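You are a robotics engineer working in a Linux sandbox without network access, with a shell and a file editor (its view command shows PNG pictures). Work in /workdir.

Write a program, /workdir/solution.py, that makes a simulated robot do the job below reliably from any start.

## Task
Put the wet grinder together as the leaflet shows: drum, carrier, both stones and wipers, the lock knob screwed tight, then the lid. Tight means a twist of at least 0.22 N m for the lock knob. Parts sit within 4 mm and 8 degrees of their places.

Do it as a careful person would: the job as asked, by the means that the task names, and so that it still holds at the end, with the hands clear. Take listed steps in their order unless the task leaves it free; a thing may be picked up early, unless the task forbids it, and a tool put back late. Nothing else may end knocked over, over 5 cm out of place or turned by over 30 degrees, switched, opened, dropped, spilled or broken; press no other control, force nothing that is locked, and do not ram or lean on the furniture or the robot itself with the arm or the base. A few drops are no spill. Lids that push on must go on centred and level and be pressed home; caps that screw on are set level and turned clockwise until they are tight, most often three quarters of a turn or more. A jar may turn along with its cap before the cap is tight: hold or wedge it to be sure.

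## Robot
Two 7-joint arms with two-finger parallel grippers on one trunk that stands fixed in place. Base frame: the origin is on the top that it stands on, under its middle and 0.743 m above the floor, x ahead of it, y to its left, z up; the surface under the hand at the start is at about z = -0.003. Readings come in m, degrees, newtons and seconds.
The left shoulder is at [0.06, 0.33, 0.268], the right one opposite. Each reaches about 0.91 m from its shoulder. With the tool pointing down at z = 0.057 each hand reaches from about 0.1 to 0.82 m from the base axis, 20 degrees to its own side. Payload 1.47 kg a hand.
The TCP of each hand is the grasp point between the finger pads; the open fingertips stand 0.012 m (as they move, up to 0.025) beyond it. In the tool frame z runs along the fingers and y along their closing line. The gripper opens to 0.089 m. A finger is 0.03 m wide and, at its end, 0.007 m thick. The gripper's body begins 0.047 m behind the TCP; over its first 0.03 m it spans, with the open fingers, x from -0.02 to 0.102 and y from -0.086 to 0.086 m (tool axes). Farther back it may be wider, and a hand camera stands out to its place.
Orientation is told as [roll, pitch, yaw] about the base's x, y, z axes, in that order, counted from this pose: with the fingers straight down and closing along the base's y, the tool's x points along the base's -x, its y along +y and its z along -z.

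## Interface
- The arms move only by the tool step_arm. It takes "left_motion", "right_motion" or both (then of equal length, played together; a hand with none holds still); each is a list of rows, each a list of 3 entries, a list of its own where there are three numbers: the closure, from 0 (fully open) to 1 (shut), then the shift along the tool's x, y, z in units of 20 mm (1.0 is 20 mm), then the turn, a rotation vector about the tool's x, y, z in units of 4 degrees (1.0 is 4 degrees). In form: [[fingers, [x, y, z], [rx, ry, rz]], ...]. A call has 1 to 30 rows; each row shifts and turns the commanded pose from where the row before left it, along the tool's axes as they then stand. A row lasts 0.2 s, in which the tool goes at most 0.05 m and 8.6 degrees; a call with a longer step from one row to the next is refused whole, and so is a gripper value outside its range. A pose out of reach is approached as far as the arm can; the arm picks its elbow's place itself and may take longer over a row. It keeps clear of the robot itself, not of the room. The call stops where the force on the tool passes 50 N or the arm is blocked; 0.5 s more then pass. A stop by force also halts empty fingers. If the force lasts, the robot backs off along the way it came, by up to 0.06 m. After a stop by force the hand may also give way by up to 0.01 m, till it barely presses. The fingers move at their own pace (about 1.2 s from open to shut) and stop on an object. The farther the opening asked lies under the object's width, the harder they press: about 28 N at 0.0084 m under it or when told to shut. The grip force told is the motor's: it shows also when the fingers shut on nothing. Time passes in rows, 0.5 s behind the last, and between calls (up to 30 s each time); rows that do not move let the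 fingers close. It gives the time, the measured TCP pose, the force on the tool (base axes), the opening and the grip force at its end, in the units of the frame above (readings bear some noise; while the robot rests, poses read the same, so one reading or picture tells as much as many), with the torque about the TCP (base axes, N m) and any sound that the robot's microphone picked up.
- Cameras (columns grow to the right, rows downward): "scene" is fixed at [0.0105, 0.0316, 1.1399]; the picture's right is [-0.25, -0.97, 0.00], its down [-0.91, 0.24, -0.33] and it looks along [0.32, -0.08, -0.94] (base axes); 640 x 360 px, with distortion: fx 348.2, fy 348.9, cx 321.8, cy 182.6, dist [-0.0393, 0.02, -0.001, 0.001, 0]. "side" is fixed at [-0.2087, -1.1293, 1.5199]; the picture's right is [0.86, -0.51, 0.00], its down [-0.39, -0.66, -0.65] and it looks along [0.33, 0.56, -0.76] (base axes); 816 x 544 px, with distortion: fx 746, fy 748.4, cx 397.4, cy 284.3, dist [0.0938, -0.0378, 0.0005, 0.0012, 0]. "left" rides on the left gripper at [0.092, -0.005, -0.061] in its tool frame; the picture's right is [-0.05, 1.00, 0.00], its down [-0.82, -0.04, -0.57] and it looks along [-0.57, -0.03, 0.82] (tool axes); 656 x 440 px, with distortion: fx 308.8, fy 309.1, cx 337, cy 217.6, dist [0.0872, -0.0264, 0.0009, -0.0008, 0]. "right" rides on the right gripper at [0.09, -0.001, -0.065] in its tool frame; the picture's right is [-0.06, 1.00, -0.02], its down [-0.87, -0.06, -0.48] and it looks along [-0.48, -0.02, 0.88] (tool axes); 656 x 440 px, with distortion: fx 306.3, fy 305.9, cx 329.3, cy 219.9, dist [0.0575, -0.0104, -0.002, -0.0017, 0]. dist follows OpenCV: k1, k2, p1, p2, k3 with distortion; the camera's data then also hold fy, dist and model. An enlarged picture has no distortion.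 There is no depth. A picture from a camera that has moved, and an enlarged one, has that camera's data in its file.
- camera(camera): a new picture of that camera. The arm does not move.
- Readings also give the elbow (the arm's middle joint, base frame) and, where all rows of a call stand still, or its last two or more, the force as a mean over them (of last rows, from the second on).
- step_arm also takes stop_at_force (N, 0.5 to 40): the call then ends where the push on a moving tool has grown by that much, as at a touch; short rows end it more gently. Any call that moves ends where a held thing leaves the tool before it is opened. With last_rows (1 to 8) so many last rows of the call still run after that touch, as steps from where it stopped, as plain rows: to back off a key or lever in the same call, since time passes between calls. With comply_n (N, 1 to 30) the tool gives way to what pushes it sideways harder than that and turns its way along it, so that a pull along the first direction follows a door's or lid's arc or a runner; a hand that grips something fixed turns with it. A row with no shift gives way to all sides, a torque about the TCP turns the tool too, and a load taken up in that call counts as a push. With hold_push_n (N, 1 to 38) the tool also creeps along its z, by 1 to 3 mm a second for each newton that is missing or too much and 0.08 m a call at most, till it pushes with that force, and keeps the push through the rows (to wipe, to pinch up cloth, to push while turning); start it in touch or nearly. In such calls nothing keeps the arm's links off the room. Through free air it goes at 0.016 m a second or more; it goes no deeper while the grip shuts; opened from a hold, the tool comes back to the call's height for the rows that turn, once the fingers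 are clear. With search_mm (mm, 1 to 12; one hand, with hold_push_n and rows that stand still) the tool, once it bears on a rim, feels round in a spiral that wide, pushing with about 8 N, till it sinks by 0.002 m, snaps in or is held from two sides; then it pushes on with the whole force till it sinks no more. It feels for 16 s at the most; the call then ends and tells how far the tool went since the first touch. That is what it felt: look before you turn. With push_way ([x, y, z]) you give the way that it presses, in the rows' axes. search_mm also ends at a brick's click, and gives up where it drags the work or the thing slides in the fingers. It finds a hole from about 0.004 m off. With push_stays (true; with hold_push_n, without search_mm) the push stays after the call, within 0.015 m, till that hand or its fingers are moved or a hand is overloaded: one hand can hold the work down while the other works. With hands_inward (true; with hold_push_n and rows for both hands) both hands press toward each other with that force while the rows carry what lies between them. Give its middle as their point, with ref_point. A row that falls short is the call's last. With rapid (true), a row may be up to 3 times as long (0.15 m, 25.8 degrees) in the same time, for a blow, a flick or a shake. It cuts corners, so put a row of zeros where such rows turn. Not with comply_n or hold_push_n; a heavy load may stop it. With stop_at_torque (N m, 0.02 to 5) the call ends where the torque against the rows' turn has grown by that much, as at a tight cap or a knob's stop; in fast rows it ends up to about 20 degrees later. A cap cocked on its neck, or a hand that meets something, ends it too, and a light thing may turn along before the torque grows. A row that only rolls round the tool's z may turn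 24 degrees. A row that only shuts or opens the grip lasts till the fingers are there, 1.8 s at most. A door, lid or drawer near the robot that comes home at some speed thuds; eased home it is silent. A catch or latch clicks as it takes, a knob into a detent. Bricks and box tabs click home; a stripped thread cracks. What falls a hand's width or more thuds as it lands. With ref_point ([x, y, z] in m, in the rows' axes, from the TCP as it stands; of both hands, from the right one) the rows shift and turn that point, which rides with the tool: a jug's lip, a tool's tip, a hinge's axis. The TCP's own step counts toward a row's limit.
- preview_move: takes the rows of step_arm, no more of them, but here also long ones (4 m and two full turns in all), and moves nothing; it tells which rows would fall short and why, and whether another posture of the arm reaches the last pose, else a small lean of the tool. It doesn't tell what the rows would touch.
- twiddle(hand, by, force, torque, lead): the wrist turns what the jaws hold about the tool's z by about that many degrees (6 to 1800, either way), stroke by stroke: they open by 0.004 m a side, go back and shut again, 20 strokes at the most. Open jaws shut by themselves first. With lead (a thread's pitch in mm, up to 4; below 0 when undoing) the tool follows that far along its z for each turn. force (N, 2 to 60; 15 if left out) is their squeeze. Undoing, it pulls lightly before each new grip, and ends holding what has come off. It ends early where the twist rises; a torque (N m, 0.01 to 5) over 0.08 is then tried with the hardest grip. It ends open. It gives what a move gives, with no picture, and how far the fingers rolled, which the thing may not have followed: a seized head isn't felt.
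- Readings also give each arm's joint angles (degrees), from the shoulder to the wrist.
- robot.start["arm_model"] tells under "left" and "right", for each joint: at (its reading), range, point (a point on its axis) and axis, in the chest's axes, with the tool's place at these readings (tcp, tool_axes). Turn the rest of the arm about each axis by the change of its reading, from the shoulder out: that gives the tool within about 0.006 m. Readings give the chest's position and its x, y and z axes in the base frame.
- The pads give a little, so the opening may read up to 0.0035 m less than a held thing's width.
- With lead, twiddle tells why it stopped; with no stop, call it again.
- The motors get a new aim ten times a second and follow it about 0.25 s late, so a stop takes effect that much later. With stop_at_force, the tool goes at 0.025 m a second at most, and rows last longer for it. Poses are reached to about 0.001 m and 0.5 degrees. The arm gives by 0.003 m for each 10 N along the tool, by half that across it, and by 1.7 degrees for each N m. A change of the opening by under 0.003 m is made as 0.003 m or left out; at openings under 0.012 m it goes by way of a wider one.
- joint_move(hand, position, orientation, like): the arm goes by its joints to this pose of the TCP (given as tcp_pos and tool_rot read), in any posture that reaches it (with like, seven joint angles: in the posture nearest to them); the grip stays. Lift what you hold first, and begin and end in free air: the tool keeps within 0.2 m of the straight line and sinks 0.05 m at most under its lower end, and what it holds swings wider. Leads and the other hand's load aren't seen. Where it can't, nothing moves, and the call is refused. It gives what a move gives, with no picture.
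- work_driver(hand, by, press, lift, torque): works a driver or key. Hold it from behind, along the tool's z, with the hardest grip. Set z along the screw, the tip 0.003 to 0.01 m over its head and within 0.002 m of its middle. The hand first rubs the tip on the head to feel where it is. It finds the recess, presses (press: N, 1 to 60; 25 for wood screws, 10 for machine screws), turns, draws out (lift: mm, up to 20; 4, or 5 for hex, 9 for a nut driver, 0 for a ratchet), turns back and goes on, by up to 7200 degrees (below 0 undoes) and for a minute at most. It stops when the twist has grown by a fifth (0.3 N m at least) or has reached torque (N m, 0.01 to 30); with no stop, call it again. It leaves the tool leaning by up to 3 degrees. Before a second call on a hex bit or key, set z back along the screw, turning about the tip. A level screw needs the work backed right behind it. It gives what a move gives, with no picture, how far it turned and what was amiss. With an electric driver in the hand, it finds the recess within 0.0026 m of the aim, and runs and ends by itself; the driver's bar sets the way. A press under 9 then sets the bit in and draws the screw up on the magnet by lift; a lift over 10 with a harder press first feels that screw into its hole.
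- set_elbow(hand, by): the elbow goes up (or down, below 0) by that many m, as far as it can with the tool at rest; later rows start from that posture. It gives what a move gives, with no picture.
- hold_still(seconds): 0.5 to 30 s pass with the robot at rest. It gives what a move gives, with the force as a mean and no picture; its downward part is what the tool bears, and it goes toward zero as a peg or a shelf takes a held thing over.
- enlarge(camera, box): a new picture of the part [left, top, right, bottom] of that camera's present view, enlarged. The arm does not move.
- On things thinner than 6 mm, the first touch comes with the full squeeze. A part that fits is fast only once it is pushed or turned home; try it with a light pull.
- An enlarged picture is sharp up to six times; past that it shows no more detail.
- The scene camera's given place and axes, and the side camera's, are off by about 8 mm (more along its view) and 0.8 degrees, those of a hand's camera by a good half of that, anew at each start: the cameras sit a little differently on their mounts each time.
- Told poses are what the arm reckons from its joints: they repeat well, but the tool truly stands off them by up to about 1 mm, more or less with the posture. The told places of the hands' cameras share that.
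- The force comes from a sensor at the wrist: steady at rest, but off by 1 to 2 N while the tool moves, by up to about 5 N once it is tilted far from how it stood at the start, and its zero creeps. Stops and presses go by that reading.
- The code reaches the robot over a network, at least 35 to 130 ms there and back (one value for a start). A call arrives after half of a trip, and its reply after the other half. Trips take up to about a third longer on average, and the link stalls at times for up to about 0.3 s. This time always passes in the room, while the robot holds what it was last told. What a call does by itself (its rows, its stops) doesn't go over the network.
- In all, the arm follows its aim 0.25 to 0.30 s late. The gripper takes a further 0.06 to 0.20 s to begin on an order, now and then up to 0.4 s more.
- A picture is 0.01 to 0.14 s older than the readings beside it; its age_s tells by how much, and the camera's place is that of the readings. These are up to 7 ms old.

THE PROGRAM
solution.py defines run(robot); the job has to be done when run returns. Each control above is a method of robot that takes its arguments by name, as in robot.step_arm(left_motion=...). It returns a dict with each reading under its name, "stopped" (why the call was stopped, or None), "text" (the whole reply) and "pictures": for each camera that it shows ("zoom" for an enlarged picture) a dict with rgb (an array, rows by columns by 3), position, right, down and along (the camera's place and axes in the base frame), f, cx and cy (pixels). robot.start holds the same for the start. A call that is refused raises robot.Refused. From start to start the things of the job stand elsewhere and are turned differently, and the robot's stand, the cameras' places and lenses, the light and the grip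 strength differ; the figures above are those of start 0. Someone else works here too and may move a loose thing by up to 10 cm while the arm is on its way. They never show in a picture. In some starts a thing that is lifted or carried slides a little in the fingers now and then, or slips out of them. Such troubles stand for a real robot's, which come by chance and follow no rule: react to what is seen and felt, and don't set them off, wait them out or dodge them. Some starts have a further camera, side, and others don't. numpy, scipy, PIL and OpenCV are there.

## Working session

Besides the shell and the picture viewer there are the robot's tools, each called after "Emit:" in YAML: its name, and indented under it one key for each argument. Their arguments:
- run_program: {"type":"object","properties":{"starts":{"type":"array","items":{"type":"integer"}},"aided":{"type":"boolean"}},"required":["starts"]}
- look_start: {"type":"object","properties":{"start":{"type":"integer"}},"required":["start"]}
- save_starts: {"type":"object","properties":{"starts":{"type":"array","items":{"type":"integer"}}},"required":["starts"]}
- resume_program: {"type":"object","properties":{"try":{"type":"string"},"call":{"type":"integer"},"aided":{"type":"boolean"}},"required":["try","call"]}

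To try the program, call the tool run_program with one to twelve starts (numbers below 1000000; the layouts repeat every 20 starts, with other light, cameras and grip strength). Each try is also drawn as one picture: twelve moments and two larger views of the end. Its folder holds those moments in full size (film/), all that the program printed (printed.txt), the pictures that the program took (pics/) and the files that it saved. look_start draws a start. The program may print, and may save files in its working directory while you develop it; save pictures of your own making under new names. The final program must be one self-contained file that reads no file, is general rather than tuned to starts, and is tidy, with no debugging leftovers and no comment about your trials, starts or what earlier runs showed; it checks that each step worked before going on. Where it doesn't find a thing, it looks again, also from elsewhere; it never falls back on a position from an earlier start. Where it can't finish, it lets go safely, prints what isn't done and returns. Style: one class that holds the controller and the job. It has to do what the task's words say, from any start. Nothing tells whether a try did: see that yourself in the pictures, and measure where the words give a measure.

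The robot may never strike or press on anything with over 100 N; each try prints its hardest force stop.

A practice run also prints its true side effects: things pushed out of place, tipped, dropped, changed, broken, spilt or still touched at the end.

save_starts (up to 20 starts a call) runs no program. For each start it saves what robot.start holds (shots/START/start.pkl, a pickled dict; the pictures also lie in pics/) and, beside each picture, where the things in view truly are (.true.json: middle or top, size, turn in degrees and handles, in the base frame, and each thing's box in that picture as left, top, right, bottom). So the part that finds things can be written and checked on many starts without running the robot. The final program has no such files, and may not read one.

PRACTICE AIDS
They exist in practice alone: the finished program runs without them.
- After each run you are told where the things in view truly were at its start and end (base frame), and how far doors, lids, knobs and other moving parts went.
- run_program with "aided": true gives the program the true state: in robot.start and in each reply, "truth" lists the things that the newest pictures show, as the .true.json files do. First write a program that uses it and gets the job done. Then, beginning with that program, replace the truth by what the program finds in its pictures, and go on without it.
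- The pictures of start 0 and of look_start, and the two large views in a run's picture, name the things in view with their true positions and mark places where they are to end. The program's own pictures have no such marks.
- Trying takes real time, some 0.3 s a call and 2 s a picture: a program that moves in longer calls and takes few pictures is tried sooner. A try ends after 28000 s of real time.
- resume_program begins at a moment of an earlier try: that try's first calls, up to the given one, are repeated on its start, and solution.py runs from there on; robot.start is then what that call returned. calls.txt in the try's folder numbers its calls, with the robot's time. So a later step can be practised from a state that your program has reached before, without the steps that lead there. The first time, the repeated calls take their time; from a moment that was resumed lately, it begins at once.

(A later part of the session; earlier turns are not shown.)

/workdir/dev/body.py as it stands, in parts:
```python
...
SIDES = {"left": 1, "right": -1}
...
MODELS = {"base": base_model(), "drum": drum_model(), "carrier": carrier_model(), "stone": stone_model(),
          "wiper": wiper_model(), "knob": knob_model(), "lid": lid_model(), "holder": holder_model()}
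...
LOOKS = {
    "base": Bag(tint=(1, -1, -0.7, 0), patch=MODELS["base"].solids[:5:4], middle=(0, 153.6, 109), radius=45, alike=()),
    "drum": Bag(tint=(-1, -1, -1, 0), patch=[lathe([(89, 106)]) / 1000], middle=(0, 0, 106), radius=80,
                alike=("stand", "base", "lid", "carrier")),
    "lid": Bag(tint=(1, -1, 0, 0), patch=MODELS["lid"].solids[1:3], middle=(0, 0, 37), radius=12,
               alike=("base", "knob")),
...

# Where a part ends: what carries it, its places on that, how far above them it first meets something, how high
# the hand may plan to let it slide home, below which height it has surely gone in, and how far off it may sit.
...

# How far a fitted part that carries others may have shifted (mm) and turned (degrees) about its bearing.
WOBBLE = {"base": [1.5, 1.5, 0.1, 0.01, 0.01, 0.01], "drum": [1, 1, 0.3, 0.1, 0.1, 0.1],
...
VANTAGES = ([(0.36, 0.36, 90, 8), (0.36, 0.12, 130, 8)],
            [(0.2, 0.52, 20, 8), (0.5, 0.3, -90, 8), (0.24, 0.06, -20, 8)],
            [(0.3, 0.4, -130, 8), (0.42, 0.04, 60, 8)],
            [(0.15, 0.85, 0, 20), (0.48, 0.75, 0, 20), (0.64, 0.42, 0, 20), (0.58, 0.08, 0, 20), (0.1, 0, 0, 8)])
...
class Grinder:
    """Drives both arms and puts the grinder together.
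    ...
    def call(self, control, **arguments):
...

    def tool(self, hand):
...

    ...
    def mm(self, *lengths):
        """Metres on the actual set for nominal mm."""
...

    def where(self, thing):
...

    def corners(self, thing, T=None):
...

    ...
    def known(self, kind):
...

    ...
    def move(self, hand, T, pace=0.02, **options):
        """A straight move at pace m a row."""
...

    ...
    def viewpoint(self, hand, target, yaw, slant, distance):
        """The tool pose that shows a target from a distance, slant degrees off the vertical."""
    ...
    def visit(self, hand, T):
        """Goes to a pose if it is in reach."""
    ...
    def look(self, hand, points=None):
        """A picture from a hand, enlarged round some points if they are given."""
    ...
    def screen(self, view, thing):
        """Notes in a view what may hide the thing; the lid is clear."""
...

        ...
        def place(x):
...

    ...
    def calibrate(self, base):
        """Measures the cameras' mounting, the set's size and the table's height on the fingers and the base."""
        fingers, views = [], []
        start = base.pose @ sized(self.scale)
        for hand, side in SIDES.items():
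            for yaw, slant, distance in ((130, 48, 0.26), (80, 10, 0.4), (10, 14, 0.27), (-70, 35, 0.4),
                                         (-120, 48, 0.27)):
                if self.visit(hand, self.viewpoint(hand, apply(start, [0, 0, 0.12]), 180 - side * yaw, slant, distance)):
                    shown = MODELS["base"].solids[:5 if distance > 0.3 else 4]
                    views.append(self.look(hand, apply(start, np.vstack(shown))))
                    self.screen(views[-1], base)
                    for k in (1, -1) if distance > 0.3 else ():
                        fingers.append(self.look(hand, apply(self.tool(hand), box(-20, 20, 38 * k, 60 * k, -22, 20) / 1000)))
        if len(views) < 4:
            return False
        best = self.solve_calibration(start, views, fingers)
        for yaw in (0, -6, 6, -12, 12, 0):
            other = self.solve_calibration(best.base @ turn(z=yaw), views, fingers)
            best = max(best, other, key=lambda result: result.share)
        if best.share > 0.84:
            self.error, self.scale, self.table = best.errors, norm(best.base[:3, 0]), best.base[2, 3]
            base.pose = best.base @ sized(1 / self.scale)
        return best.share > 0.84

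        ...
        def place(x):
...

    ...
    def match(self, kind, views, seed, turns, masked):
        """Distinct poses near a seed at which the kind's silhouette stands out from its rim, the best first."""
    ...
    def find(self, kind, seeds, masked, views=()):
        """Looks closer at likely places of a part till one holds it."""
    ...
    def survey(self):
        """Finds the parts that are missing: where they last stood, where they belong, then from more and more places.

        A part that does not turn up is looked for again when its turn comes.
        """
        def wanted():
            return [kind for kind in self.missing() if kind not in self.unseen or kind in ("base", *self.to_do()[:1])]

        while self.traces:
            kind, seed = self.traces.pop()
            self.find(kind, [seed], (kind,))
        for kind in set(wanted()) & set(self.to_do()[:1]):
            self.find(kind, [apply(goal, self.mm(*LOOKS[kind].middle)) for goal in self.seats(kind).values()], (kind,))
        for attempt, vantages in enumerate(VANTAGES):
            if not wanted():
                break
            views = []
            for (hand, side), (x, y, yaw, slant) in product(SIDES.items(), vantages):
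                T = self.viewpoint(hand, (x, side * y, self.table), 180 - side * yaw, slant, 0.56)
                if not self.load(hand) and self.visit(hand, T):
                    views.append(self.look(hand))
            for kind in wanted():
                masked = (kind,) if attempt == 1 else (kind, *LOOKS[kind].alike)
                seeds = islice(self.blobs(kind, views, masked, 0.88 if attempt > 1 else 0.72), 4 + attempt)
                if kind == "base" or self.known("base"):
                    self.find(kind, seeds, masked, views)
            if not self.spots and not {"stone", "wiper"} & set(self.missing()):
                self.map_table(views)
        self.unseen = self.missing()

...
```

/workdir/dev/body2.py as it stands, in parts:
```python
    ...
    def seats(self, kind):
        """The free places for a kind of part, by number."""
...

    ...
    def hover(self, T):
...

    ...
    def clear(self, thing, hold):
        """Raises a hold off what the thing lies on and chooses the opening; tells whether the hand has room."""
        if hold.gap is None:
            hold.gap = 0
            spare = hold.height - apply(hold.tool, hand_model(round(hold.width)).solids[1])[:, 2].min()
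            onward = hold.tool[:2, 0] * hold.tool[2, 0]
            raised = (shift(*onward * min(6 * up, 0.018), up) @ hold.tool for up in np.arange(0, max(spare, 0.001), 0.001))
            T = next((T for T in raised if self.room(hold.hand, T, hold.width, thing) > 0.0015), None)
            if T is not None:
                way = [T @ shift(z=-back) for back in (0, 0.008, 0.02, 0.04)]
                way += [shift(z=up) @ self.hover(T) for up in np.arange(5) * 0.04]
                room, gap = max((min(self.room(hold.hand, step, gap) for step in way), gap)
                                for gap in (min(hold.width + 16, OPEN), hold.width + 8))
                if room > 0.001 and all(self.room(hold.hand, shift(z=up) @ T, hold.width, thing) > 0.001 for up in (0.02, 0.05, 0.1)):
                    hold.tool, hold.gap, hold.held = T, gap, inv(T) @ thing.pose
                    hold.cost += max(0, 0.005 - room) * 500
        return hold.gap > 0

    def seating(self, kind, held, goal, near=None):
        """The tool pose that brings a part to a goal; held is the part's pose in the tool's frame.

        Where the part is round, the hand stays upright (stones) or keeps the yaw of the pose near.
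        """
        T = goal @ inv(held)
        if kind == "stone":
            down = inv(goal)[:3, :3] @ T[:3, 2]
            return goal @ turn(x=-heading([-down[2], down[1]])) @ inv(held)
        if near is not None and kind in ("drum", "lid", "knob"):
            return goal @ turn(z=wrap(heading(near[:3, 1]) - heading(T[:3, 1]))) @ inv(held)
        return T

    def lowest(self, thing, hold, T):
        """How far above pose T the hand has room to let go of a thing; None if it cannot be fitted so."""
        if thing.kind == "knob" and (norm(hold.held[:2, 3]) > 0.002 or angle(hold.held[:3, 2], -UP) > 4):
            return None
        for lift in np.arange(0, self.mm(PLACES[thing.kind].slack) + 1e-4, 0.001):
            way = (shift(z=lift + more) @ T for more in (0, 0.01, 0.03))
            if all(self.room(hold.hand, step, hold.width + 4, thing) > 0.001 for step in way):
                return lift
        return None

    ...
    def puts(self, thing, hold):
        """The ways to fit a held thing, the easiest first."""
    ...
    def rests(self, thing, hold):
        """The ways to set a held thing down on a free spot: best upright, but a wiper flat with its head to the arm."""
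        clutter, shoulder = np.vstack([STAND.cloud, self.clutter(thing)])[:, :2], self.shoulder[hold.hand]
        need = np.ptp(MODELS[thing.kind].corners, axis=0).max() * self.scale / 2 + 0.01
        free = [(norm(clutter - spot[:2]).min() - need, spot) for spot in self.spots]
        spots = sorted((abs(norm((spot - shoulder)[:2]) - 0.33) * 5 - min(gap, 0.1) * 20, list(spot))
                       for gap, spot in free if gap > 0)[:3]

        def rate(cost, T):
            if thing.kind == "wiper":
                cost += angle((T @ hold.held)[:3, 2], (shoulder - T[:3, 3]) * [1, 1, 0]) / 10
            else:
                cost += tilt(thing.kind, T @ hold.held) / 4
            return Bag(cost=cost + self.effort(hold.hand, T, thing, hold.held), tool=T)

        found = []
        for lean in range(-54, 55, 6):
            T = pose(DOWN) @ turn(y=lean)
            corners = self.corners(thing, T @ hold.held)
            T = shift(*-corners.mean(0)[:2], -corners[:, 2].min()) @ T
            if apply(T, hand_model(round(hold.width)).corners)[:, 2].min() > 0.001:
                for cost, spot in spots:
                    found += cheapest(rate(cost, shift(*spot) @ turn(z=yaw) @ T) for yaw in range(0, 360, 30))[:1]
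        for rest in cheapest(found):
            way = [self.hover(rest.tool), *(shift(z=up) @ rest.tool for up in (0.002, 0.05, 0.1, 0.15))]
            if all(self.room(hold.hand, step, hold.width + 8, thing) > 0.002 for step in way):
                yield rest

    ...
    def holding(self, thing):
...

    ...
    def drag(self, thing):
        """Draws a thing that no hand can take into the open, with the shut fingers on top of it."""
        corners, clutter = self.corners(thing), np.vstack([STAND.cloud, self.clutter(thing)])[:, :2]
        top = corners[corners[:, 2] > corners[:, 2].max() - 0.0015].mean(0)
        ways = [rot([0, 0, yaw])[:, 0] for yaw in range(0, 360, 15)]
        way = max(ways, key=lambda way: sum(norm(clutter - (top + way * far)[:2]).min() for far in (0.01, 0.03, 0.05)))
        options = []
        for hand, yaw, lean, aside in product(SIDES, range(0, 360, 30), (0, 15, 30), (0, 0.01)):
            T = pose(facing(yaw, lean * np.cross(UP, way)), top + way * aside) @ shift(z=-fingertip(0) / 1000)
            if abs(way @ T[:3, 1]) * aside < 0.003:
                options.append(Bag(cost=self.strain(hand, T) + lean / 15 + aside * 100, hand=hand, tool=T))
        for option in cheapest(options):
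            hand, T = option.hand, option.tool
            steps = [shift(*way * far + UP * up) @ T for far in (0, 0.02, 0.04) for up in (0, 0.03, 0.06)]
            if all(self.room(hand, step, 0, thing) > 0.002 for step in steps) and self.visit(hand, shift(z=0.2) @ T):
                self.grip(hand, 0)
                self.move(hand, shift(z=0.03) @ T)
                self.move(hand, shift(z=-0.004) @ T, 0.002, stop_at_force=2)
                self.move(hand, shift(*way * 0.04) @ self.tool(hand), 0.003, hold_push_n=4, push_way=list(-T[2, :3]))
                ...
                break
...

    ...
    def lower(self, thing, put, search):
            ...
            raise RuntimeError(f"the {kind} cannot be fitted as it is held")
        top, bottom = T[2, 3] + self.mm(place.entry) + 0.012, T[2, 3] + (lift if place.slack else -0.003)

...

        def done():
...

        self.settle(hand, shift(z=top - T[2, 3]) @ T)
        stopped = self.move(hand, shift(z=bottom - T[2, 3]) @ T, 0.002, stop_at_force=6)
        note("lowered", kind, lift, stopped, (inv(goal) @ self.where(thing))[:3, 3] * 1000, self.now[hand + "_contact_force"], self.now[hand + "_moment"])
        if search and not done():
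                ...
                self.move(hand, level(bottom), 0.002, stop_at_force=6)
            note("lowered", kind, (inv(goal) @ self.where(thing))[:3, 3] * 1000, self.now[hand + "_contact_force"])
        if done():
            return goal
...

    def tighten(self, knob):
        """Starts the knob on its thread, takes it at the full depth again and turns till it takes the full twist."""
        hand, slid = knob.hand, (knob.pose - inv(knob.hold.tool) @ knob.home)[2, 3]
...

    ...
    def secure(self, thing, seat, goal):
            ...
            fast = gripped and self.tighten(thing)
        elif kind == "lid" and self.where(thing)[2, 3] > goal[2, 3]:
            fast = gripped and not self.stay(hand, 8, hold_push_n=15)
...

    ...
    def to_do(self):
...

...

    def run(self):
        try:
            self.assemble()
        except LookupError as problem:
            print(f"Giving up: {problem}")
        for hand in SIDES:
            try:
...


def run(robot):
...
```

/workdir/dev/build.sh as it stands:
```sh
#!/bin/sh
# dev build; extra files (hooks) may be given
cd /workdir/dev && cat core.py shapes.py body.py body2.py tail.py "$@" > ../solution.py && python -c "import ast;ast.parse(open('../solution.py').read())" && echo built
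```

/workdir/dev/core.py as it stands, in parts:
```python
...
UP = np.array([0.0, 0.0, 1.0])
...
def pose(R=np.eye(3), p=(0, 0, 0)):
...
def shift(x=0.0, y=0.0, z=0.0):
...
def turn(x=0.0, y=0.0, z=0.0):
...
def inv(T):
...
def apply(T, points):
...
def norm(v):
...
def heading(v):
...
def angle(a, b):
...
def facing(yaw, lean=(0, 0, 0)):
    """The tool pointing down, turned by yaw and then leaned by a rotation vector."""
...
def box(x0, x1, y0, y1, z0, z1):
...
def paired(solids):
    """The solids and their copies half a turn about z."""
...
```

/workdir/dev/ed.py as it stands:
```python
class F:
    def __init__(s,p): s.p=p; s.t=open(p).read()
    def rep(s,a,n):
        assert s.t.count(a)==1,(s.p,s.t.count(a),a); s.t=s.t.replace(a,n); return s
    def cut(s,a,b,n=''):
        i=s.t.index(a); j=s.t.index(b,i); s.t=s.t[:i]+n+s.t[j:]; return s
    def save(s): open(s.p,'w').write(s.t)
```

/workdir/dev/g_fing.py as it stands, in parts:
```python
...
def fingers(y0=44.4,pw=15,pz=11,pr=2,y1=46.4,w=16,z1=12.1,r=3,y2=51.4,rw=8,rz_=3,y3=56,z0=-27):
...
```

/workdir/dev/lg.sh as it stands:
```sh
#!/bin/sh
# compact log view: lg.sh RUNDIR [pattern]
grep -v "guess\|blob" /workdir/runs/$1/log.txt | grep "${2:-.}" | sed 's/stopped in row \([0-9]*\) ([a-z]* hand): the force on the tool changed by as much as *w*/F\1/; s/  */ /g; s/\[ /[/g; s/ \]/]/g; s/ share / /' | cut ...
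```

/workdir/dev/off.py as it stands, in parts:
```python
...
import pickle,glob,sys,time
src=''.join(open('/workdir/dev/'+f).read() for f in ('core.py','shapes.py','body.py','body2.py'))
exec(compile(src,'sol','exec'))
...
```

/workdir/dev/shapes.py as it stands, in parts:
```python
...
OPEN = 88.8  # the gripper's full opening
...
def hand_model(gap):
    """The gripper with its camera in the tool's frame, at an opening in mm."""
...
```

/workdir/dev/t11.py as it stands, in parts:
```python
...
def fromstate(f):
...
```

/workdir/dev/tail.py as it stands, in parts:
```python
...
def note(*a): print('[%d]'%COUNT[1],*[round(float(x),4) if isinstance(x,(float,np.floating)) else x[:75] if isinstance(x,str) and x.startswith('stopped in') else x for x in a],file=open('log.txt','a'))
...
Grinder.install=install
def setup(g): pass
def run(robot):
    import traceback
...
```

Emit:
resume_program:
  try: "030_start202"
  call: 313
  aided: true

```text
start 202: the program ran to its end; ended at 802 s after 28 calls; force stops 0; side effects: wg lid is still touched; wg lid does not stay where it was left; picture: runs/037_start202/film.png
truly, at the start (base frame, m): wet grinder base middle [0.356, 0.013, 0.086], turned -74.0 degrees; grinder drum middle [0.468, 0.276, 0.049], turned -53.0 degrees; roller carrier middle [0.26, -0.244, 0.035], turned -76.0 degrees; roller stone middle [0.261, 0.285, 0.029], turned 10.0 degrees; roller stone middle [0.28, 0.202, 0.029], turned -168.0 degrees; batter wiper middle [0.227, 0.418, 0.048], turned 89.0 degrees; batter wiper middle [0.246, 0.353, 0.048], turned -76.0 degrees; grinder lid middle [0.508, -0.357, 0.017], turned -95.0 degrees; lock knob middle [0.252, -0.39, 0.004], turned -87.0 degrees; roller holder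 middle [0.259, 0.296, 0.012], turned -78.0 degrees
truly, at the end (base frame, m): wet grinder base middle [0.356, 0.013, 0.086], turned -74.0 degrees; grinder drum middle [0.298, -0.004, 0.124], turned -141.0 degrees; grinder lid middle [0.297, -0.004, 0.201], turned -80.0 degrees; roller holder middle [0.259, 0.296, 0.012], turned -78.0 degrees
still 775.6 [0.2984, -0.0049, 0.2326] [0.1, -0.1, -103.8] [-5.0, -6.9, 14.2] 0.0233 [0.299, -0.004, 0.198] [0.174, 0.222] None
press 778.3 [0.2984, -0.0049, 0.2326] [0.1, 0.0, -103.8] [-8.6, -10.7, 23.8] 0.0233 [0.299, -0.004, 0.198] [0.174, 0.222] None
open 780.0 [0.2983, -0.0049, 0.2325] [0.0, -0.1, -103.9] [-0.4, -0.7, 0.1] 0.0401 [0.299, -0.004, 0.198] [0.174, 0.222] None
up 781.8 [0.2982, -0.0047, 0.2502] [0.0, -0.1, -103.9] [-0.5, -0.9, -0.1] 0.0401 [0.299, -0.004, 0.198] [0.174, 0.222] None
shut 783.2 [0.2982, -0.0046, 0.2501] [0.0, -0.1, -103.4] [-0.5, -0.9, -0.1] 0.0 [0.299, -0.004, 0.198] [0.174, 0.222] None
push 788.8 [0.2991, -0.0037, 0.2459] [0.5, 0.1, -103.4] [-10.8, -13.1, 37.2] 0.0 [0.299, -0.003, 0.198] [0.173, 0.222] None
[]
off 791.5 [0.2976, -0.0044, 0.2389] [0.1, 0.3, -103.6] [-3.6, -2.2, 5.1] 0.0415 [0.3, -0.004, 0.198] [0.174, 0.222] None
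down 794.3 [0.2953, -0.0025, 0.2338] [0.0, 0.0, -103.2] [-8.4, -0.3, 8.8] 0.0437 [0.3, -0.004, 0.198] [0.173, 0.222] None
shut 795.9 [0.3013, -0.0051, 0.2323] [0.5, 0.3, -103.7] [4.5, -1.9, 3.2] 0.024 [0.298, -0.004, 0.198] [0.173, 0.222] None
pull 797.1 [0.3011, -0.0051, 0.2323] [0.4, 0.3, -103.7] [4.9, -1.7, 1.3] 0.024 [0.298, -0.004, 0.198] [0.173, 0.222] None
pull 798.4 [0.3005, -0.0051, 0.233] [0.4, 0.3, -103.7] [4.6, -1.4, 0.5] 0.024 [0.297, -0.004, 0.198] [0.173, 0.223] None
pull 799.6 [0.3003, -0.0051, 0.2344] [0.3, 0.2, -103.7] [3.5, -1.3, 0.1] 0.024 [0.297, -0.004, 0.199] [0.174, 0.225] None
pull 800.8 [0.2997, -0.0054, 0.2353] [0.3, 0.2, -103.7] [3.4, -1.0, -0.2] 0.0235 [0.297, -0.004, 0.2] [0.173, 0.227] None
pull 802.0 [0.2999, -0.0052, 0.2368] [0.2, 0.2, -103.6] [2.4, -1.1, 0.0] 0.0233 [0.297, -0.004, 0.201] [0.173, 0.229] None
```

```bash
cd /workdir/dev; python - <<'E'
from ed import F
F('body.py').cut('# Where a part ends:','# How far a fitted part','''# Where a part ends: what carries it and its places on that; then, as heights above such a place: where it first
# meets something, the lowest and highest that the hand may aim for, and where it has surely gone in; and how far
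# off it may be seen to sit.
PLACES = {
    "drum": Bag(host="base", seats=[(0, 0, 71.3)], entry=107, aims=(-3, 0), taken=3.5, play=4),
    "carrier": Bag(host="base", seats=[(0, 0, 85.9)], entry=92, aims=(-3, 0), taken=3.5, play=4),
    "stone": Bag(host="carrier", seats=[(44.4, 0, 19.3), (-44.4, 0, 19.3)], entry=96, aims=(0, 18), taken=20, play=4),
    "wiper": Bag(host="carrier", seats=[(0, 58.3, 84.3), (0, -58.3, 84.3)], entry=90, aims=(0, 42), taken=60, play=7),
    "knob": Bag(host="base", seats=[(0, 0, 165.5)], entry=30, aims=(-3, 0), taken=11.3, play=3.5),
    "lid": Bag(host="drum", seats=[(0, 0, 100.7)], entry=9, aims=(0.7, 0.7), taken=3, play=4),
}

''').save()
F('body2.py').rep('self.mm(PLACES[thing.kind].slack) + 1e-4','self.mm(PLACES[thing.kind].aims[1]) + 1e-4').rep('T[2, 3] + (lift if place.slack else -0.003)','T[2, 3] + lift + self.mm(place.aims[0])').rep('''self.where(thing)[2, 3] > goal[2, 3]:''','''self.where(thing)[2, 3] > goal[2, 3] + 0.0018:''').rep('''            note("lowered", kind, (inv(goal) @ self.where(thing))[:3, 3] * 1000, self.now[hand + "_contact_force"])
''','''            if done() and self.holding(thing) and host.kind == "base":
                goal = self.follow(thing, goal)
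            note("lowered", kind, (inv(goal) @ self.where(thing))[:3, 3] * 1000, self.now[hand + "_contact_force"])
''').rep('''    def tighten(self, knob):
''','''    def follow(self, thing, goal):
        """Takes the grinder to stand where a part has felt its way onto the shaft; gives the new goal."""
        moved = shift(*(self.where(thing) - goal)[:2, 3])
        note("followed", moved[:3, 3] * 1000)
        for other in self.things:
            if other.seat is not None:
                other.pose, other.home = moved @ other.pose, moved @ other.home
        return moved @ goal

    def tighten(self, knob):
''').rep('''            if abs(way @ T[:3, 1]) * aside < 0.003:
''','''            if abs(way @ T[:3, 1]) * aside < 0.003 and corners[:, 2].min() < self.table + 0.02:
''').rep('''"""Draws a thing that no hand can take into the open, with the shut fingers on top of it."""''','''"""Draws a thing that no hand can take over the table into the open, with the shut fingers on top of it."""''').save()
E
grep -n "slack" body*.py | grep -v _v; ./lg.sh 036_start232 "" 140 | sed -n '/install wiper/,$p' | grep -v "found lid\|found knob 0.[89]\|twiddle\|descended None\|SOUND\|STOP"
```

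```text
body.py:420:        slack = [0.3 if len(views) > 1 else 0.01] * 2 * len(views)
body.py:422:        x, shown, agreed = fit(sights, place, [*spread, *slack], narrowing(reach, 0.7))
[346] == install wiper try 1 cpu 107
[355] plan wiper left puts 2.1687 14.9005 30.9005 [0.17 -77.02 0.11 261.75 -0. -0.]
[358] v033 measure wiper 1.00 [0.16 -0.36 0.24 -0.18 -0.01 -0.49]
[362] grip 14.9 14.9005 27.3 [0.4, 0.9, 0.4]
[363] v034 hold wiper 0.98 [0.21 0.09 0.1 -0.16 -0.99 0.33]
[364] lifted 0.0 [0.2, 0.8, 0.1] stopped in row 7 (left hand): the held thing left the tool; the commanded p
[365] MISHAP the wiper slipped out of the fingers
[375] v035 rejected wiper 0.40 [101.03 227. 109.26 9.72 99.97]
[396] v038 found wiper 0.93 [98.72 162.39 101.39 0.66 92.43]
[405] v039 rejected wiper 0.59 [246.48 -156.36 153.78 116.6 35.77]
[413] v040 found wiper 0.66 [341.04 -136.12 144.3 123.42 -171.82]
[413] == install wiper try 2 cpu 148
[415] plan wiper right puts 0.106 14.9005 30.9005 [0.49 85.5 0.11 276.93 0. 0.]
[418] v041 measure wiper 1.00 [-0.97 -0.41 -0.33 -0.06 0.05 -0.17]
[423] grip 14.9 14.9005 27.9 [0.4, 0.3, 0.7]
[424] v042 hold wiper 0.96 [-1.7 -0.27 2.53 -0. 1.85 -0.47]
[425] lifted 14.9 [0.0, 0.9, 0.1] None
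[429] v043 hold wiper 0.99 [-0.89 0.06 0.84 -0.22 -2.43 0.04]
[430] v044 measure carrier 0.78 [0.6 -0.25 0.14 0.01 -0.24 1.79]
[434] lowered wiper 0.0 F29[0.35 -0.75 62.09] [-0.7, 0.5, 0.5] [-0.13, 0.13, 0.0]
[439] v045 measure wiper 0.96 [1.23 -0.3 -1.69 0.21 0.07 -0.55]
[439] == install wiper try 1 cpu 149
[441] plan wiper right rests 19.4981 27.7218 43.7218 [0.28 39.77 0.21 152.06 9.22 12.59]
[444] v046 measure wiper 0.44 [1.82 -1.06 0.24 -0. 0.66 -1.37]
[444] MISHAP the wiper is no longer where it was
[466] v049 rejected wiper 0.51 [299.62 -145.77 166.93 86.08 103.84]
[473] v050 rejected wiper 0.51 [275.57 -143.8 229.31 1.88 99.45]
[498] v051 found wiper 0.70 [97.85 231.21 100.18 0.76 99.85]
[498] == install wiper try 2 cpu 186
[506] plan wiper right puts 7.7442 38.464 54.464 [0.56 86. 0.11 13.85 4.31 -17.48]
[510] v052 measure wiper 1.00 [0.06 -0.69 -0.76 0.03 0.18 0.06]
[514] grip 38.4 38.464 28.1 [0.3, 0.5, 0.4]
[515] v053 hold wiper 0.99 [-1.81 0.12 1.81 0.22 2.01 -0.1]
[516] lifted 38.4 [0.2, 1.0, -0.3] None
[518] MISHAP stopped in row 23 (right hand): the held thing left the tool; the commanded
[543] v056 rejected wiper 0.41 [146.57 265.24 54.97 159.54 67.96]
[551] v057 rejected wiper 0.51 [253.09 -155.62 217.44 49.77 9.83]
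[560] unwound [46.6, -10.3, -15.3, 112.1, 11.8, 93.9, -138.1]
[579] v058 found wiper 0.60 [146.32 107.97 8.69 93.45 69.29]
[579] == install wiper try 3 cpu 234
[583] plan wiper right puts 14.4358 38.464 54.464 [0.45 79.53 0.04 289.46 35.05 18.85]
[588] unwound [44.2, 15.5, 11.6, 90.1, 23.4, 101.1, -123.1]
[590] v059 measure wiper 0.59 [-0.02 -0.27 -0.86 -0.03 0.48 -0.34]
[595] grip 28.1 38.464 27.6 [0.5, 0.7, 0.4]
[597] MISHAP the fingers missed the wiper
[622] v062 found wiper 0.93 [52.17 90.36 11.84 88.81 135.11]
[622] == install wiper try 4 cpu 255
[624] plan wiper left rests 9.4036 38.464 54.464 [0.24 -89.69 0.03 280.47 -10.34 -0.13]
[628] v063 measure wiper 0.98 [0.26 -0.46 -0.43 -1.43 -0.58 0.19]
[632] grip 38.8 38.464 27.4 [0.2, 0.5, 0.7]
[633] v064 hold wiper 0.92 [0.87 0.22 -0.64 -0.1 -1.1 -0.38]
[634] lifted 38.8 [0.2, 0.3, 0.2] None
[635] set down wiper -1.5374 91.7048 [0.36 -27.98 0.02 177.98 0.21 6.]
[636] MISHAP stopped in row 19 (left hand): the held thing left the tool; the commanded 
[660] v067 rejected wiper 0.22 [62.97 48.09 -0.29 120.31 118.89]
[669] v068 rejected wiper 0.48 [273.51 -143.69 231.23 2.05 100.84]
[693] v069 found wiper 0.85 [298.42 58.17 -1.15 87.46 117.85]
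[693] == install wiper try 5 cpu 303
[695] plan wiper left rests 7.845 38.464 54.464 [0.37 -48.2 0.02 226.34 27.61 -19.4]
[699] v070 measure wiper 0.92 [0.1 -0.19 -2.27 -1.6 0.71 0.12]
[703] grip 39.2 38.464 27.7 [-0.1, 0.0, 1.0]
[704] v071 hold wiper 0.89 [0.41 0.54 0.67 0.06 -0.06 -0.12]
[705] lifted 39.2 [0.3, 0.0, 0.0] None
[706] set down wiper -1.598 89.8285 [0.36 -28. 0.02 178. -1.26 -35.98]
[717] v072 found wiper 0.80 [374.54 161.9 0.39 86.77 -142.68]
[717] == install wiper try 6 cpu 323
[721] plan wiper right rests 14.0331 38.464 54.464 [0.59 56.53 0.02 274.88 -15.26 6.48]
[725] v073 measure wiper 0.95 [-0.37 0.48 -3.32 6.56 -2.67 -0.66]
[729] grip 38.4 38.464 28.3 [-0.1, 0.5, 0.7]
[730] v074 hold wiper 0.99 [-1.21 -0.11 1.45 -0.23 -0.44 -0.13]
[731] lifted 38.4 [-0.4, 0.7, 0.0] None
[732] set down wiper 2.9616 84.2222 [0.58 56.01 0.02 333.99 -5.26 -10.78]
[745] v075 found wiper 0.86 [375.71 146.4 -1.53 87.06 26.99]
[745] == install wiper try 7 cpu 343
[752] plan wiper left rests 9.9207 38.464 54.464 [0.37 -28.94 0.02 59.1 5.28 -2.97]
[755] v076 measure wiper 0.97 [0.94 0.22 -0.96 -0.32 0.83 -0.01]
[759] grip 38.4 38.464 28.0 [0.2, 0.0, 0.5]
[760] v077 hold wiper 0.96 [0.06 -0.14 -0. 0.18 -0.06 0.05]
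[761] lifted 38.4 [0.1, 0.0, 0.1] None
[762] set down wiper 1.7579 86.8459 [0.37 -28.61 0.02 28.61 2.87 -5.27]
[774] v078 found wiper 0.85 [372.57 154.33 -1.21 87.13 140.19]
[774] == install wiper try 8 cpu 362
[778] plan wiper right puts 12.9555 38.464 54.464 [0.58 57.04 0.02 121.78 -41.99 -29.24]
[782] v079 measure wiper 0.96 [0.4 -0.62 -2.59 -1.48 0.98 -0.03]
[786] grip 38.8 38.464 28.2 [-0.4, 0.8, 1.0]
[787] v080 hold wiper 0.95 [-0.96 0.74 0.84 0.24 0.88 -0.19]
[788] lifted 38.8 [-0.2, 0.7, 0.3] None
[792] v081 hold wiper 0.95 [-0. 0.35 0.35 0.09 0.55 -0.07]
[793] v082 measure carrier 0.87 [-6.33 -0.5 0.24 -0.53 4.07 0.89]
[796] lowered wiper 0.024 None [0.42 -0.01 23.64] [-0.2, 0.9, 0.4] [-0.04, 0.0, -0.01]
[801] v083 measure wiper 0.99 [-0.55 -0.55 -5.21 -0.01 0.18 0.41]
[801] == install knob try 1 cpu 366
[803] plan knob right puts 0.0001 34.6522 50.6522 [0.36 -42.48 0.03 197.33 0. -0.]
[807] v084 measure knob 0.99 [0.72 -1.41 -0.57 -0.01 -0.03 -0.09]
[811] grip 34.4 34.6522 27.9 [0.0, 0.8, 0.5]
[812] v085 hold knob 1.00 [-0.28 -0.14 1.01 -0.13 0.11 -0.07]
[813] lifted 34.4 [0.3, 0.7, -0.2] None
[816] v086 hold knob 1.00 [-0.09 -0.26 -0.49 -0.24 -0.21 0.16]
[817] v087 measure base 0.94 [0.4 0.42 -0. -0. 0. 0.]
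[819] lowered knob 0.0 F23[-0.31 0.3 7.55] [0.0, 1.1, 1.0] [-0.17, -0.01, -0.02]
[827] v088 measure knob 1.00 [-0.34 -0.4 1.52 0.08 -0.03 -0.85]
[827] == install lid try 1 cpu 375
[829] plan lid right puts 0.0071 26.2202 42.2202 [0.43 -19.73 0.05 229.43 -0. 0.]
[832] v089 measure lid 0.89 [1.01 -0.95 -1.26 0.06 0.03 -0.]
[836] grip 24.8 26.2202 27.5 [-0.2, 0.6, 0.5]
[837] v090 hold lid 0.79 [-0.09 0.46 0.84 0.01 -0.09 0.]
[838] lifted 0.0 [-0.1, 0.6, 0.2] stopped in row 5 (right hand): the held thing left the tool; the commanded 
[839] MISHAP the lid slipped out of the fingers
[849] == install lid try 2 cpu 378
[851] plan lid right puts 0.0064 26.2202 42.2202 [0.43 -19.85 0.05 228.06 0. -0.]
[855] v092 measure lid 0.90 [0.54 -0.78 -1.24 0.07 0.04 -0.18]
[859] grip 24.8 26.2202 27.7 [0.4, 1.1, 1.0]
[860] v093 hold lid 0.79 [-0.03 -0.14 0.48 0.05 -0.07 0.01]
[861] lifted 24.8 [0.3, 0.9, -0.6] None
[864] v094 hold lid 0.75 [0.3 0.01 0.14 -0.01 0.02 0.]
[865] v095 measure drum 0.64 [-0.48 -0.36 0.33 -0. 0.1 -0.01]
[868] lowered lid 0.0 None [0.24 -0.18 -1.36] [0.7, 0.9, 2.7] [-0.08, 0.29, -0.06]
[873] v096 measure lid 0.90 [-0.28 0.14 -1.1 0.16 0.18 -0.02]
[874] real 2199.6061 cpu 381.2909
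```

```bash
cd /workdir/dev; cat > t17.py <<'E'
import off,sys
from off import *
from t11 import fromstate
for R in sorted(glob.glob('../runs/03[06]_start2[01]*')):
    for f in sorted(glob.glob(R+'/state*')):
        g=fromstate(f)
        if g.to_do()[:2]==['wiper','wiper'] and not any(t.hand for t in g.things): break
    w=g.known('wiper')[0]; out=[]
    for hand in SIDES:
        for cam in (1,-1):
            c={0:99,1:99}
            for lean in (36,45,54):
                T=pose(facing(0),g.mm(0,0,-8))@turn(y=lean*cam)@shift(z=-.02)
                hold=Bag(hand=hand,held=inv(T),awkward=False,width=33.3*g.scale)
                for p in g.puts(w,hold): c[p.seat]=min(c[p.seat],p.cost)
            out.append('%s %s %.0f/%.0f'%(hand[0],'endon' if angle(UP,T[:3,:3]@(9,0,-7))<24 else 'good',c[0],c[1]))
    B=g.known('base')[0].pose; print(R[-3:],B[:2,3],'%.0f'%heading(B[:3,0]),out)
E
python t17.py; cat ../runs/03[06]_*/log.txt ../runs/028*/log.txt| python -c "
import sys,re,collections,numpy as np
D=collections.defaultdict(list); G=[]
for l in sys.stdin:
    w=l.split()
    if len(w)>5 and w[1]=='guess': G.append((float(w[5])-15*abs(float(w[6])),float(w[4]),w[3]))
    elif len(w)>5 and w[2] in('found','rejected') and G:
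        b=max(G); D[w[3],w[2]].append((round(b[1],1),float(w[5]))); G=[]
for k,v in sorted(D.items()): print(k,len(v),sorted(v)[:9] if k[1]=='found' else sorted(v,key=lambda x:-x[1])[:7])"
```

```text
200 [ 0.31 -0.08] -80 ['l endon 2/2', 'l good 3/3', 'r endon 2/3', 'r good 2/3']
201 [0.38 0.08] -91 ['l endon 2/2', 'l good 2/2', 'r endon 2/2', 'r good 3/2']
202 [ 0.3 -0. ] -74 ['l endon 2/3', 'l good 2/3', 'r endon 2/3', 'r good 2/3']
203 [0.36 0.1 ] -98 ['l endon 2/2', 'l good 2/2', 'r endon 2/2', 'r good 2/3']
204 [0.33 0.1 ] -113 ['l endon 2/2', 'l good 2/2', 'r endon 2/2', 'r good 3/99']
205 [0.39 0.02] -65 ['l endon 2/3', 'l good 2/3', 'r endon 2/3', 'r good 2/3']
206 [0.35 0.03] -99 ['l endon 2/3', 'l good 2/4', 'r endon 2/3', 'r good 2/4']
207 [ 0.36 -0.25] -92 ['l endon 2/3', 'l good 3/3', 'r endon 2/3', 'r good 2/2']
208 [ 0.44 -0.24] -72 ['l endon 2/2', 'l good 99/3', 'r endon 2/2', 'r good 2/2']
209 [0.3  0.08] -115 ['l endon 2/2', 'l good 2/2', 'r endon 2/2', 'r good 3/5']
210 [ 0.34 -0.14] -114 ['l endon 2/3', 'l good 3/4', 'r endon 3/3', 'r good 2/3']
211 [0.37 0.01] -90 ['l endon 2/2', 'l good 3/2', 'r endon 2/2', 'r good 3/3']
212 [ 0.3  -0.15] -80 ['l endon 2/2', 'l good 99/3', 'r endon 2/2', 'r good 2/2']
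213 [ 0.32 -0.19] -98 ['l endon 3/2', 'l good 4/3', 'r endon 3/2', 'r good 3/2']
214 [0.34 0.07] -79 ['l endon 2/3', 'l good 3/3', 'r endon 3/3', 'r good 3/3']
215 [ 0.41 -0.02] -123 ['l endon 3/3', 'l good 3/3', 'r endon 2/2', 'r good 3/3']
216 [0.37 0.04] -87 ['l endon 2/3', 'l good 2/4', 'r endon 2/3', 'r good 3/3']
217 [0.41 0.12] -114 ['l endon 3/2', 'l good 3/2', 'r endon 2/2', 'r good 3/99']
218 [0.28 0.12] -105 ['l endon 2/2', 'l good 2/2', 'r endon 2/2', 'r good 3/99']
219 [ 0.36 -0.24] -88 ['l endon 2/3', 'l good 3/3', 'r endon 2/3', 'r good 2/3']
('carrier', 'found') 37 [(10.9, 0.78), (11.4, 0.81), (11.7, 0.87), (12.3, 0.83), (12.4, 0.82), (12.5, 0.81), (12.8, 0.85), (12.9, 0.85), (12.9, 0.85)]
('carrier', 'rejected') 4 [(6.5, 0.23), (3.8, 0.23), (13.3, 0.22), (7.4, 0.18)]
('drum', 'found') 31 [(17.0, 0.81), (17.1, 0.76), (17.2, 0.87), (17.4, 0.82), (17.6, 0.79), (17.8, 0.84), (17.9, 0.83), (18.2, 0.78), (18.4, 0.76)]
('drum', 'rejected') 2 [(12.0, 0.17), (11.4, 0.15)]
('knob', 'found') 109 [(5.1, 0.96), (5.2, 0.86), (5.4, 0.69), (5.7, 0.92), (5.8, 0.98), (5.9, 0.96), (6.0, 0.85), (6.0, 0.88), (6.0, 0.94)]
('knob', 'rejected') 34 [(4.7, 0.56), (6.7, 0.55), (6.0, 0.55), (4.6, 0.53), (3.1, 0.49), (0.6, 0.41), (1.6, 0.41)]
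('lid', 'found') 116 [(3.1, 0.89), (4.7, 0.82), (4.7, 0.89), (4.7, 0.9), (4.8, 0.8), (4.8, 0.91), (4.9, 0.9), (4.9, 0.93), (5.0, 0.87)]
('lid', 'rejected') 18 [(5.6, 0.42), (5.5, 0.37), (5.4, 0.3), (4.6, 0.26), (1.2, 0.25), (4.7, 0.24), (0.4, 0.21)]
('stone', 'found') 91 [(12.5, 0.88), (13.9, 0.86), (14.1, 0.8), (14.3, 0.81), (14.7, 0.84), (14.9, 0.86), (15.0, 0.78), (15.1, 0.82), (15.3, 0.83)]
('stone', 'rejected') 58 [(7.3, 0.51), (4.7, 0.46), (5.5, 0.41), (4.7, 0.38), (8.0, 0.37), (2.2, 0.35), (6.0, 0.35)]
('wiper', 'found') 160 [(2.5, 0.66), (2.5, 0.66), (2.5, 0.71), (2.5, 0.86), (2.6, 0.6), (2.6, 0.69), (2.6, 0.7), (2.6, 0.77), (2.6, 0.87)]
('wiper', 'rejected') 71 [(2.6, 0.59), (2.8, 0.56), (2.9, 0.56), (3.2, 0.55), (2.6, 0.55), (5.2, 0.54), (2.3, 0.54)]
```

```bash
cd /workdir/dev; python - <<'E'
from ed import F
F('body.py').rep('''        """Finds the parts that are missing: where they last stood, where they belong, then from more and more places.
''','''        """Finds the missing parts: where they last stood, on the table, where they belong, then from other places.
''').rep('''        for kind in set(wanted()) & set(self.to_do()[:1]):
            self.find(kind, [apply(goal, self.mm(*LOOKS[kind].middle)) for goal in self.seats(kind).values()], (kind,))
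        for attempt, vantages in enumerate(VANTAGES):
''','''        for attempt, vantages in enumerate(VANTAGES):
            for kind in set(wanted()) & set(self.to_do()[:1]) if attempt == 1 else ():
                seeds = [apply(goal, self.mm(*LOOKS[kind].middle)) for goal in self.seats(kind).values()]
                self.find(kind, seeds, (kind,))
''').save()
F('body2.py').rep('''        """The ways to set a held thing down on a free spot: best upright, but a wiper flat with its head to the arm."""
''','''        """The ways to set a held thing down on a free spot.

        Upright is best, but a wiper lies flat, with its head to the arm that is nearer to the grinder.
        """
        nearer = min(self.shoulder.values(), key=lambda at: norm(at - self.known("base")[0].pose[:3, 3]))
''').rep('''(shoulder - T[:3, 3]) * [1, 1, 0]) / 10''','''(nearer - T[:3, 3]) * [1, 1, 0]) / 10''').save()
E
ls ../runs/036_start217/film | tail -5; python -c "
import cv2,glob
f=sorted(glob.glob('../runs/036_start217/film/*'));print(f[-3:])
im=cv2.imread('../runs/036_start217/film.png');print(im.shape);h=im.shape[0]
cv2.imwrite('m.png',cv2.resize(im[int(h*.55):],None,fx=.7,fy=.7,interpolation=cv2.INTER_AREA))"
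```

```text
07_625s.png
08_865s.png
09_1073s.png
10_1266s.png
11_1445s.png
['../runs/036_start217/film/09_1073s.png', '../runs/036_start217/film/10_1266s.png', '../runs/036_start217/film/11_1445s.png']
(1000, 1280, 3)
```

View /workdir/dev/m.png

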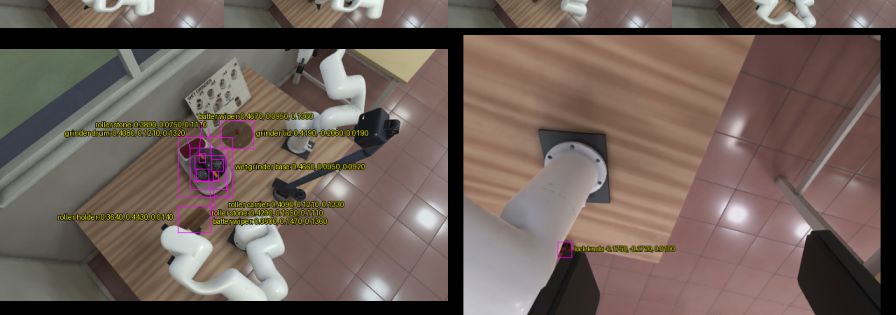

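```bash
cd /workdir/dev; cat > final.py <<'E'
# builds the final solution.py: no dev tail, no note/show lines
import re,ast
src=''.join(open('/workdir/dev/'+f).read() for f in ('core.py','shapes.py','body.py','body2.py'))
out=[l for l in src.splitlines() if not re.match(r'\s*(note|show)\(',l)]
txt='\n'.join(out).rstrip()+'\n'; tree=ast.parse(txt)
open('/workdir/solution.py','w').write(txt)
for n,l in enumerate(out,1):
    if len(l)>120 or re.search(r'\b(note|show)\(',l): print(n,len(l),l.strip())
names={}
for x in ast.walk(tree):
    for k in (getattr(x,'id',None),getattr(x,'attr',None)):
        if k and isinstance(getattr(x,'ctx',None),ast.Load): names[k]=1
for x in ast.walk(tree):
    if isinstance(x,ast.FunctionDef):
        if x.name not in names and x.name!='__init__': print('unused def',x.name)
        loads={y.id for y in ast.walk(x) if isinstance(y,ast.Name) and isinstance(y.ctx,ast.Load)}
        st={y.id for y in ast.walk(x) if isinstance(y,ast.Name) and isinstance(y.ctx,ast.Store)}|{a.arg for a in x.args.args}
        if st-loads-{'_','self'}: print('unused in',x.name,st-loads-{'_','self'})
print(len(out),'lines')
E
python final.py
```

```text
697 122 self.call("joint_move", hand=hand, position=self.now[hand + "_tcp_pos"], orientation=self.now[hand + "_tool_rot"],
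850 121 if self.visit(hand, self.viewpoint(hand, apply(start, [0, 0, 0.12]), 180 - side * yaw, slant, distance)):
855 125 fingers.append(self.look(hand, apply(self.tool(hand), box(-20, 20, 38 * k, 60 * k, -22, 20) / 1000)))
1122 123 raised = (shift(*onward * min(6 * up, 0.018), up) @ hold.tool for up in np.arange(0, max(spare, 0.001), 0.001))
1129 134 if room > 0.001 and all(self.room(hold.hand, shift(z=up) @ T, hold.width, thing) > 0.001 for up in (0.02, 0.05, 0.1)):
1223 127 ways += [Bag(cost=hold.cost + put.cost, thing=thing, hold=hold) for put in islice(options(thing, hold), 1)]
unused in lower {'stopped'}
1519 lines
```

```bash
cd /workdir/dev; python - <<'E'
from ed import F
F('body.py').rep('''        self.call("joint_move", hand=hand, position=self.now[hand + "_tcp_pos"], orientation=self.now[hand + "_tool_rot"],
                  like=[-SIDES[hand] * azimuth, 0, 0, 90, 0, 90, SIDES[hand] * (yaw - 180)])
''','''        self.call("joint_move", hand=hand, like=[-SIDES[hand] * azimuth, 0, 0, 90, 0, 90, SIDES[hand] * (yaw - 180)],
                  position=self.now[hand + "_tcp_pos"], orientation=self.now[hand + "_tool_rot"])
''').cut('''                if self.visit(hand, self.viewpoint(hand, apply(start''','''        if len(views) < 4:''','''                T = self.viewpoint(hand, apply(start, [0, 0, 0.12]), 180 - side * yaw, slant, distance)
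                if self.visit(hand, T):
                    shown = MODELS["base"].solids[:5 if distance > 0.3 else 4]
                    views.append(self.look(hand, apply(start, np.vstack(shown))))
                    self.screen(views[-1], base)
                    for tip in paired([box(-20, 20, 38, 60, -22, 20) / 1000]) if distance > 0.3 else ():
                        fingers.append(self.look(hand, apply(self.tool(hand), tip)))
''').save()
F('body2.py').cut('''        if hold.gap is None:
''','''    def seating(''','''        if hold.gap is not None:
            return hold.gap > 0
        hand, hold.gap = hold.hand, 0
        spare = hold.height - apply(hold.tool, hand_model(round(hold.width)).solids[1])[:, 2].min()
        onward = hold.tool[:2, 0] * hold.tool[2, 0]
        raised = (shift(*onward * min(6 * up, 0.018), up) @ hold.tool for up in np.arange(0, max(spare, 0.001), 0.001))
        T = next((T for T in raised if self.room(hand, T, hold.width, thing) > 0.0015), None)
        if T is None:
            return False
        way_in = [T @ shift(z=-back) for back in (0, 0.008, 0.02, 0.04)]
        way_in += [shift(z=up) @ self.hover(T) for up in np.arange(5) * 0.04]
        way_out = [shift(z=up) @ T for up in (0.02, 0.05, 0.1)]
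        room, gap = max((min(self.room(hand, step, gap) for step in way_in), gap)
                        for gap in (min(hold.width + 16, OPEN), hold.width + 8))
        if room > 0.001 and all(self.room(hand, step, hold.width, thing) > 0.001 for step in way_out):
            hold.tool, hold.gap, hold.held = T, gap, inv(T) @ thing.pose
            hold.cost += max(0, 0.005 - room) * 500
        return hold.gap > 0

''').rep('''                    ways += [Bag(cost=hold.cost + put.cost, thing=thing, hold=hold) for put in islice(options(thing, hold), 1)]
''','''                    ways += [Bag(cost=hold.cost + put.cost, thing=thing, hold=hold)
                             for put in islice(options(thing, hold), 1)]
''').rep('''        stopped = self.move(hand, shift(z=bottom - T[2, 3]) @ T, 0.002, stop_at_force=6)
        note("lowered", kind, lift, stopped,''','''        self.move(hand, shift(z=bottom - T[2, 3]) @ T, 0.002, stop_at_force=6)
        note("lowered", kind, lift, self.now["stopped"],''').rep('''    def run(self):
        try:
            self.assemble()
        except LookupError as problem:
''','''    def run(self):
        """Does the job; whatever happens, sets down what is still held, parks the hands and tells the outcome."""
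        try:
            self.assemble()
        except Exception as problem:
''').save()
F('tail.py').rep('''def setup(g): pass
''','''_assemble=Grinder.assemble
def assemble(self):
    import traceback
    try: _assemble(self)
    except Exception: note('EXC',traceback.format_exc()[-900:]); raise
Grinder.assemble=assemble
def setup(g): pass
''').save()
E
python final.py; cp ../solution.py final_v1.py; ./build.sh; rm -rf ../runs/030*/pics ../runs/028*/pics
```

```text
1525 lines
built
```

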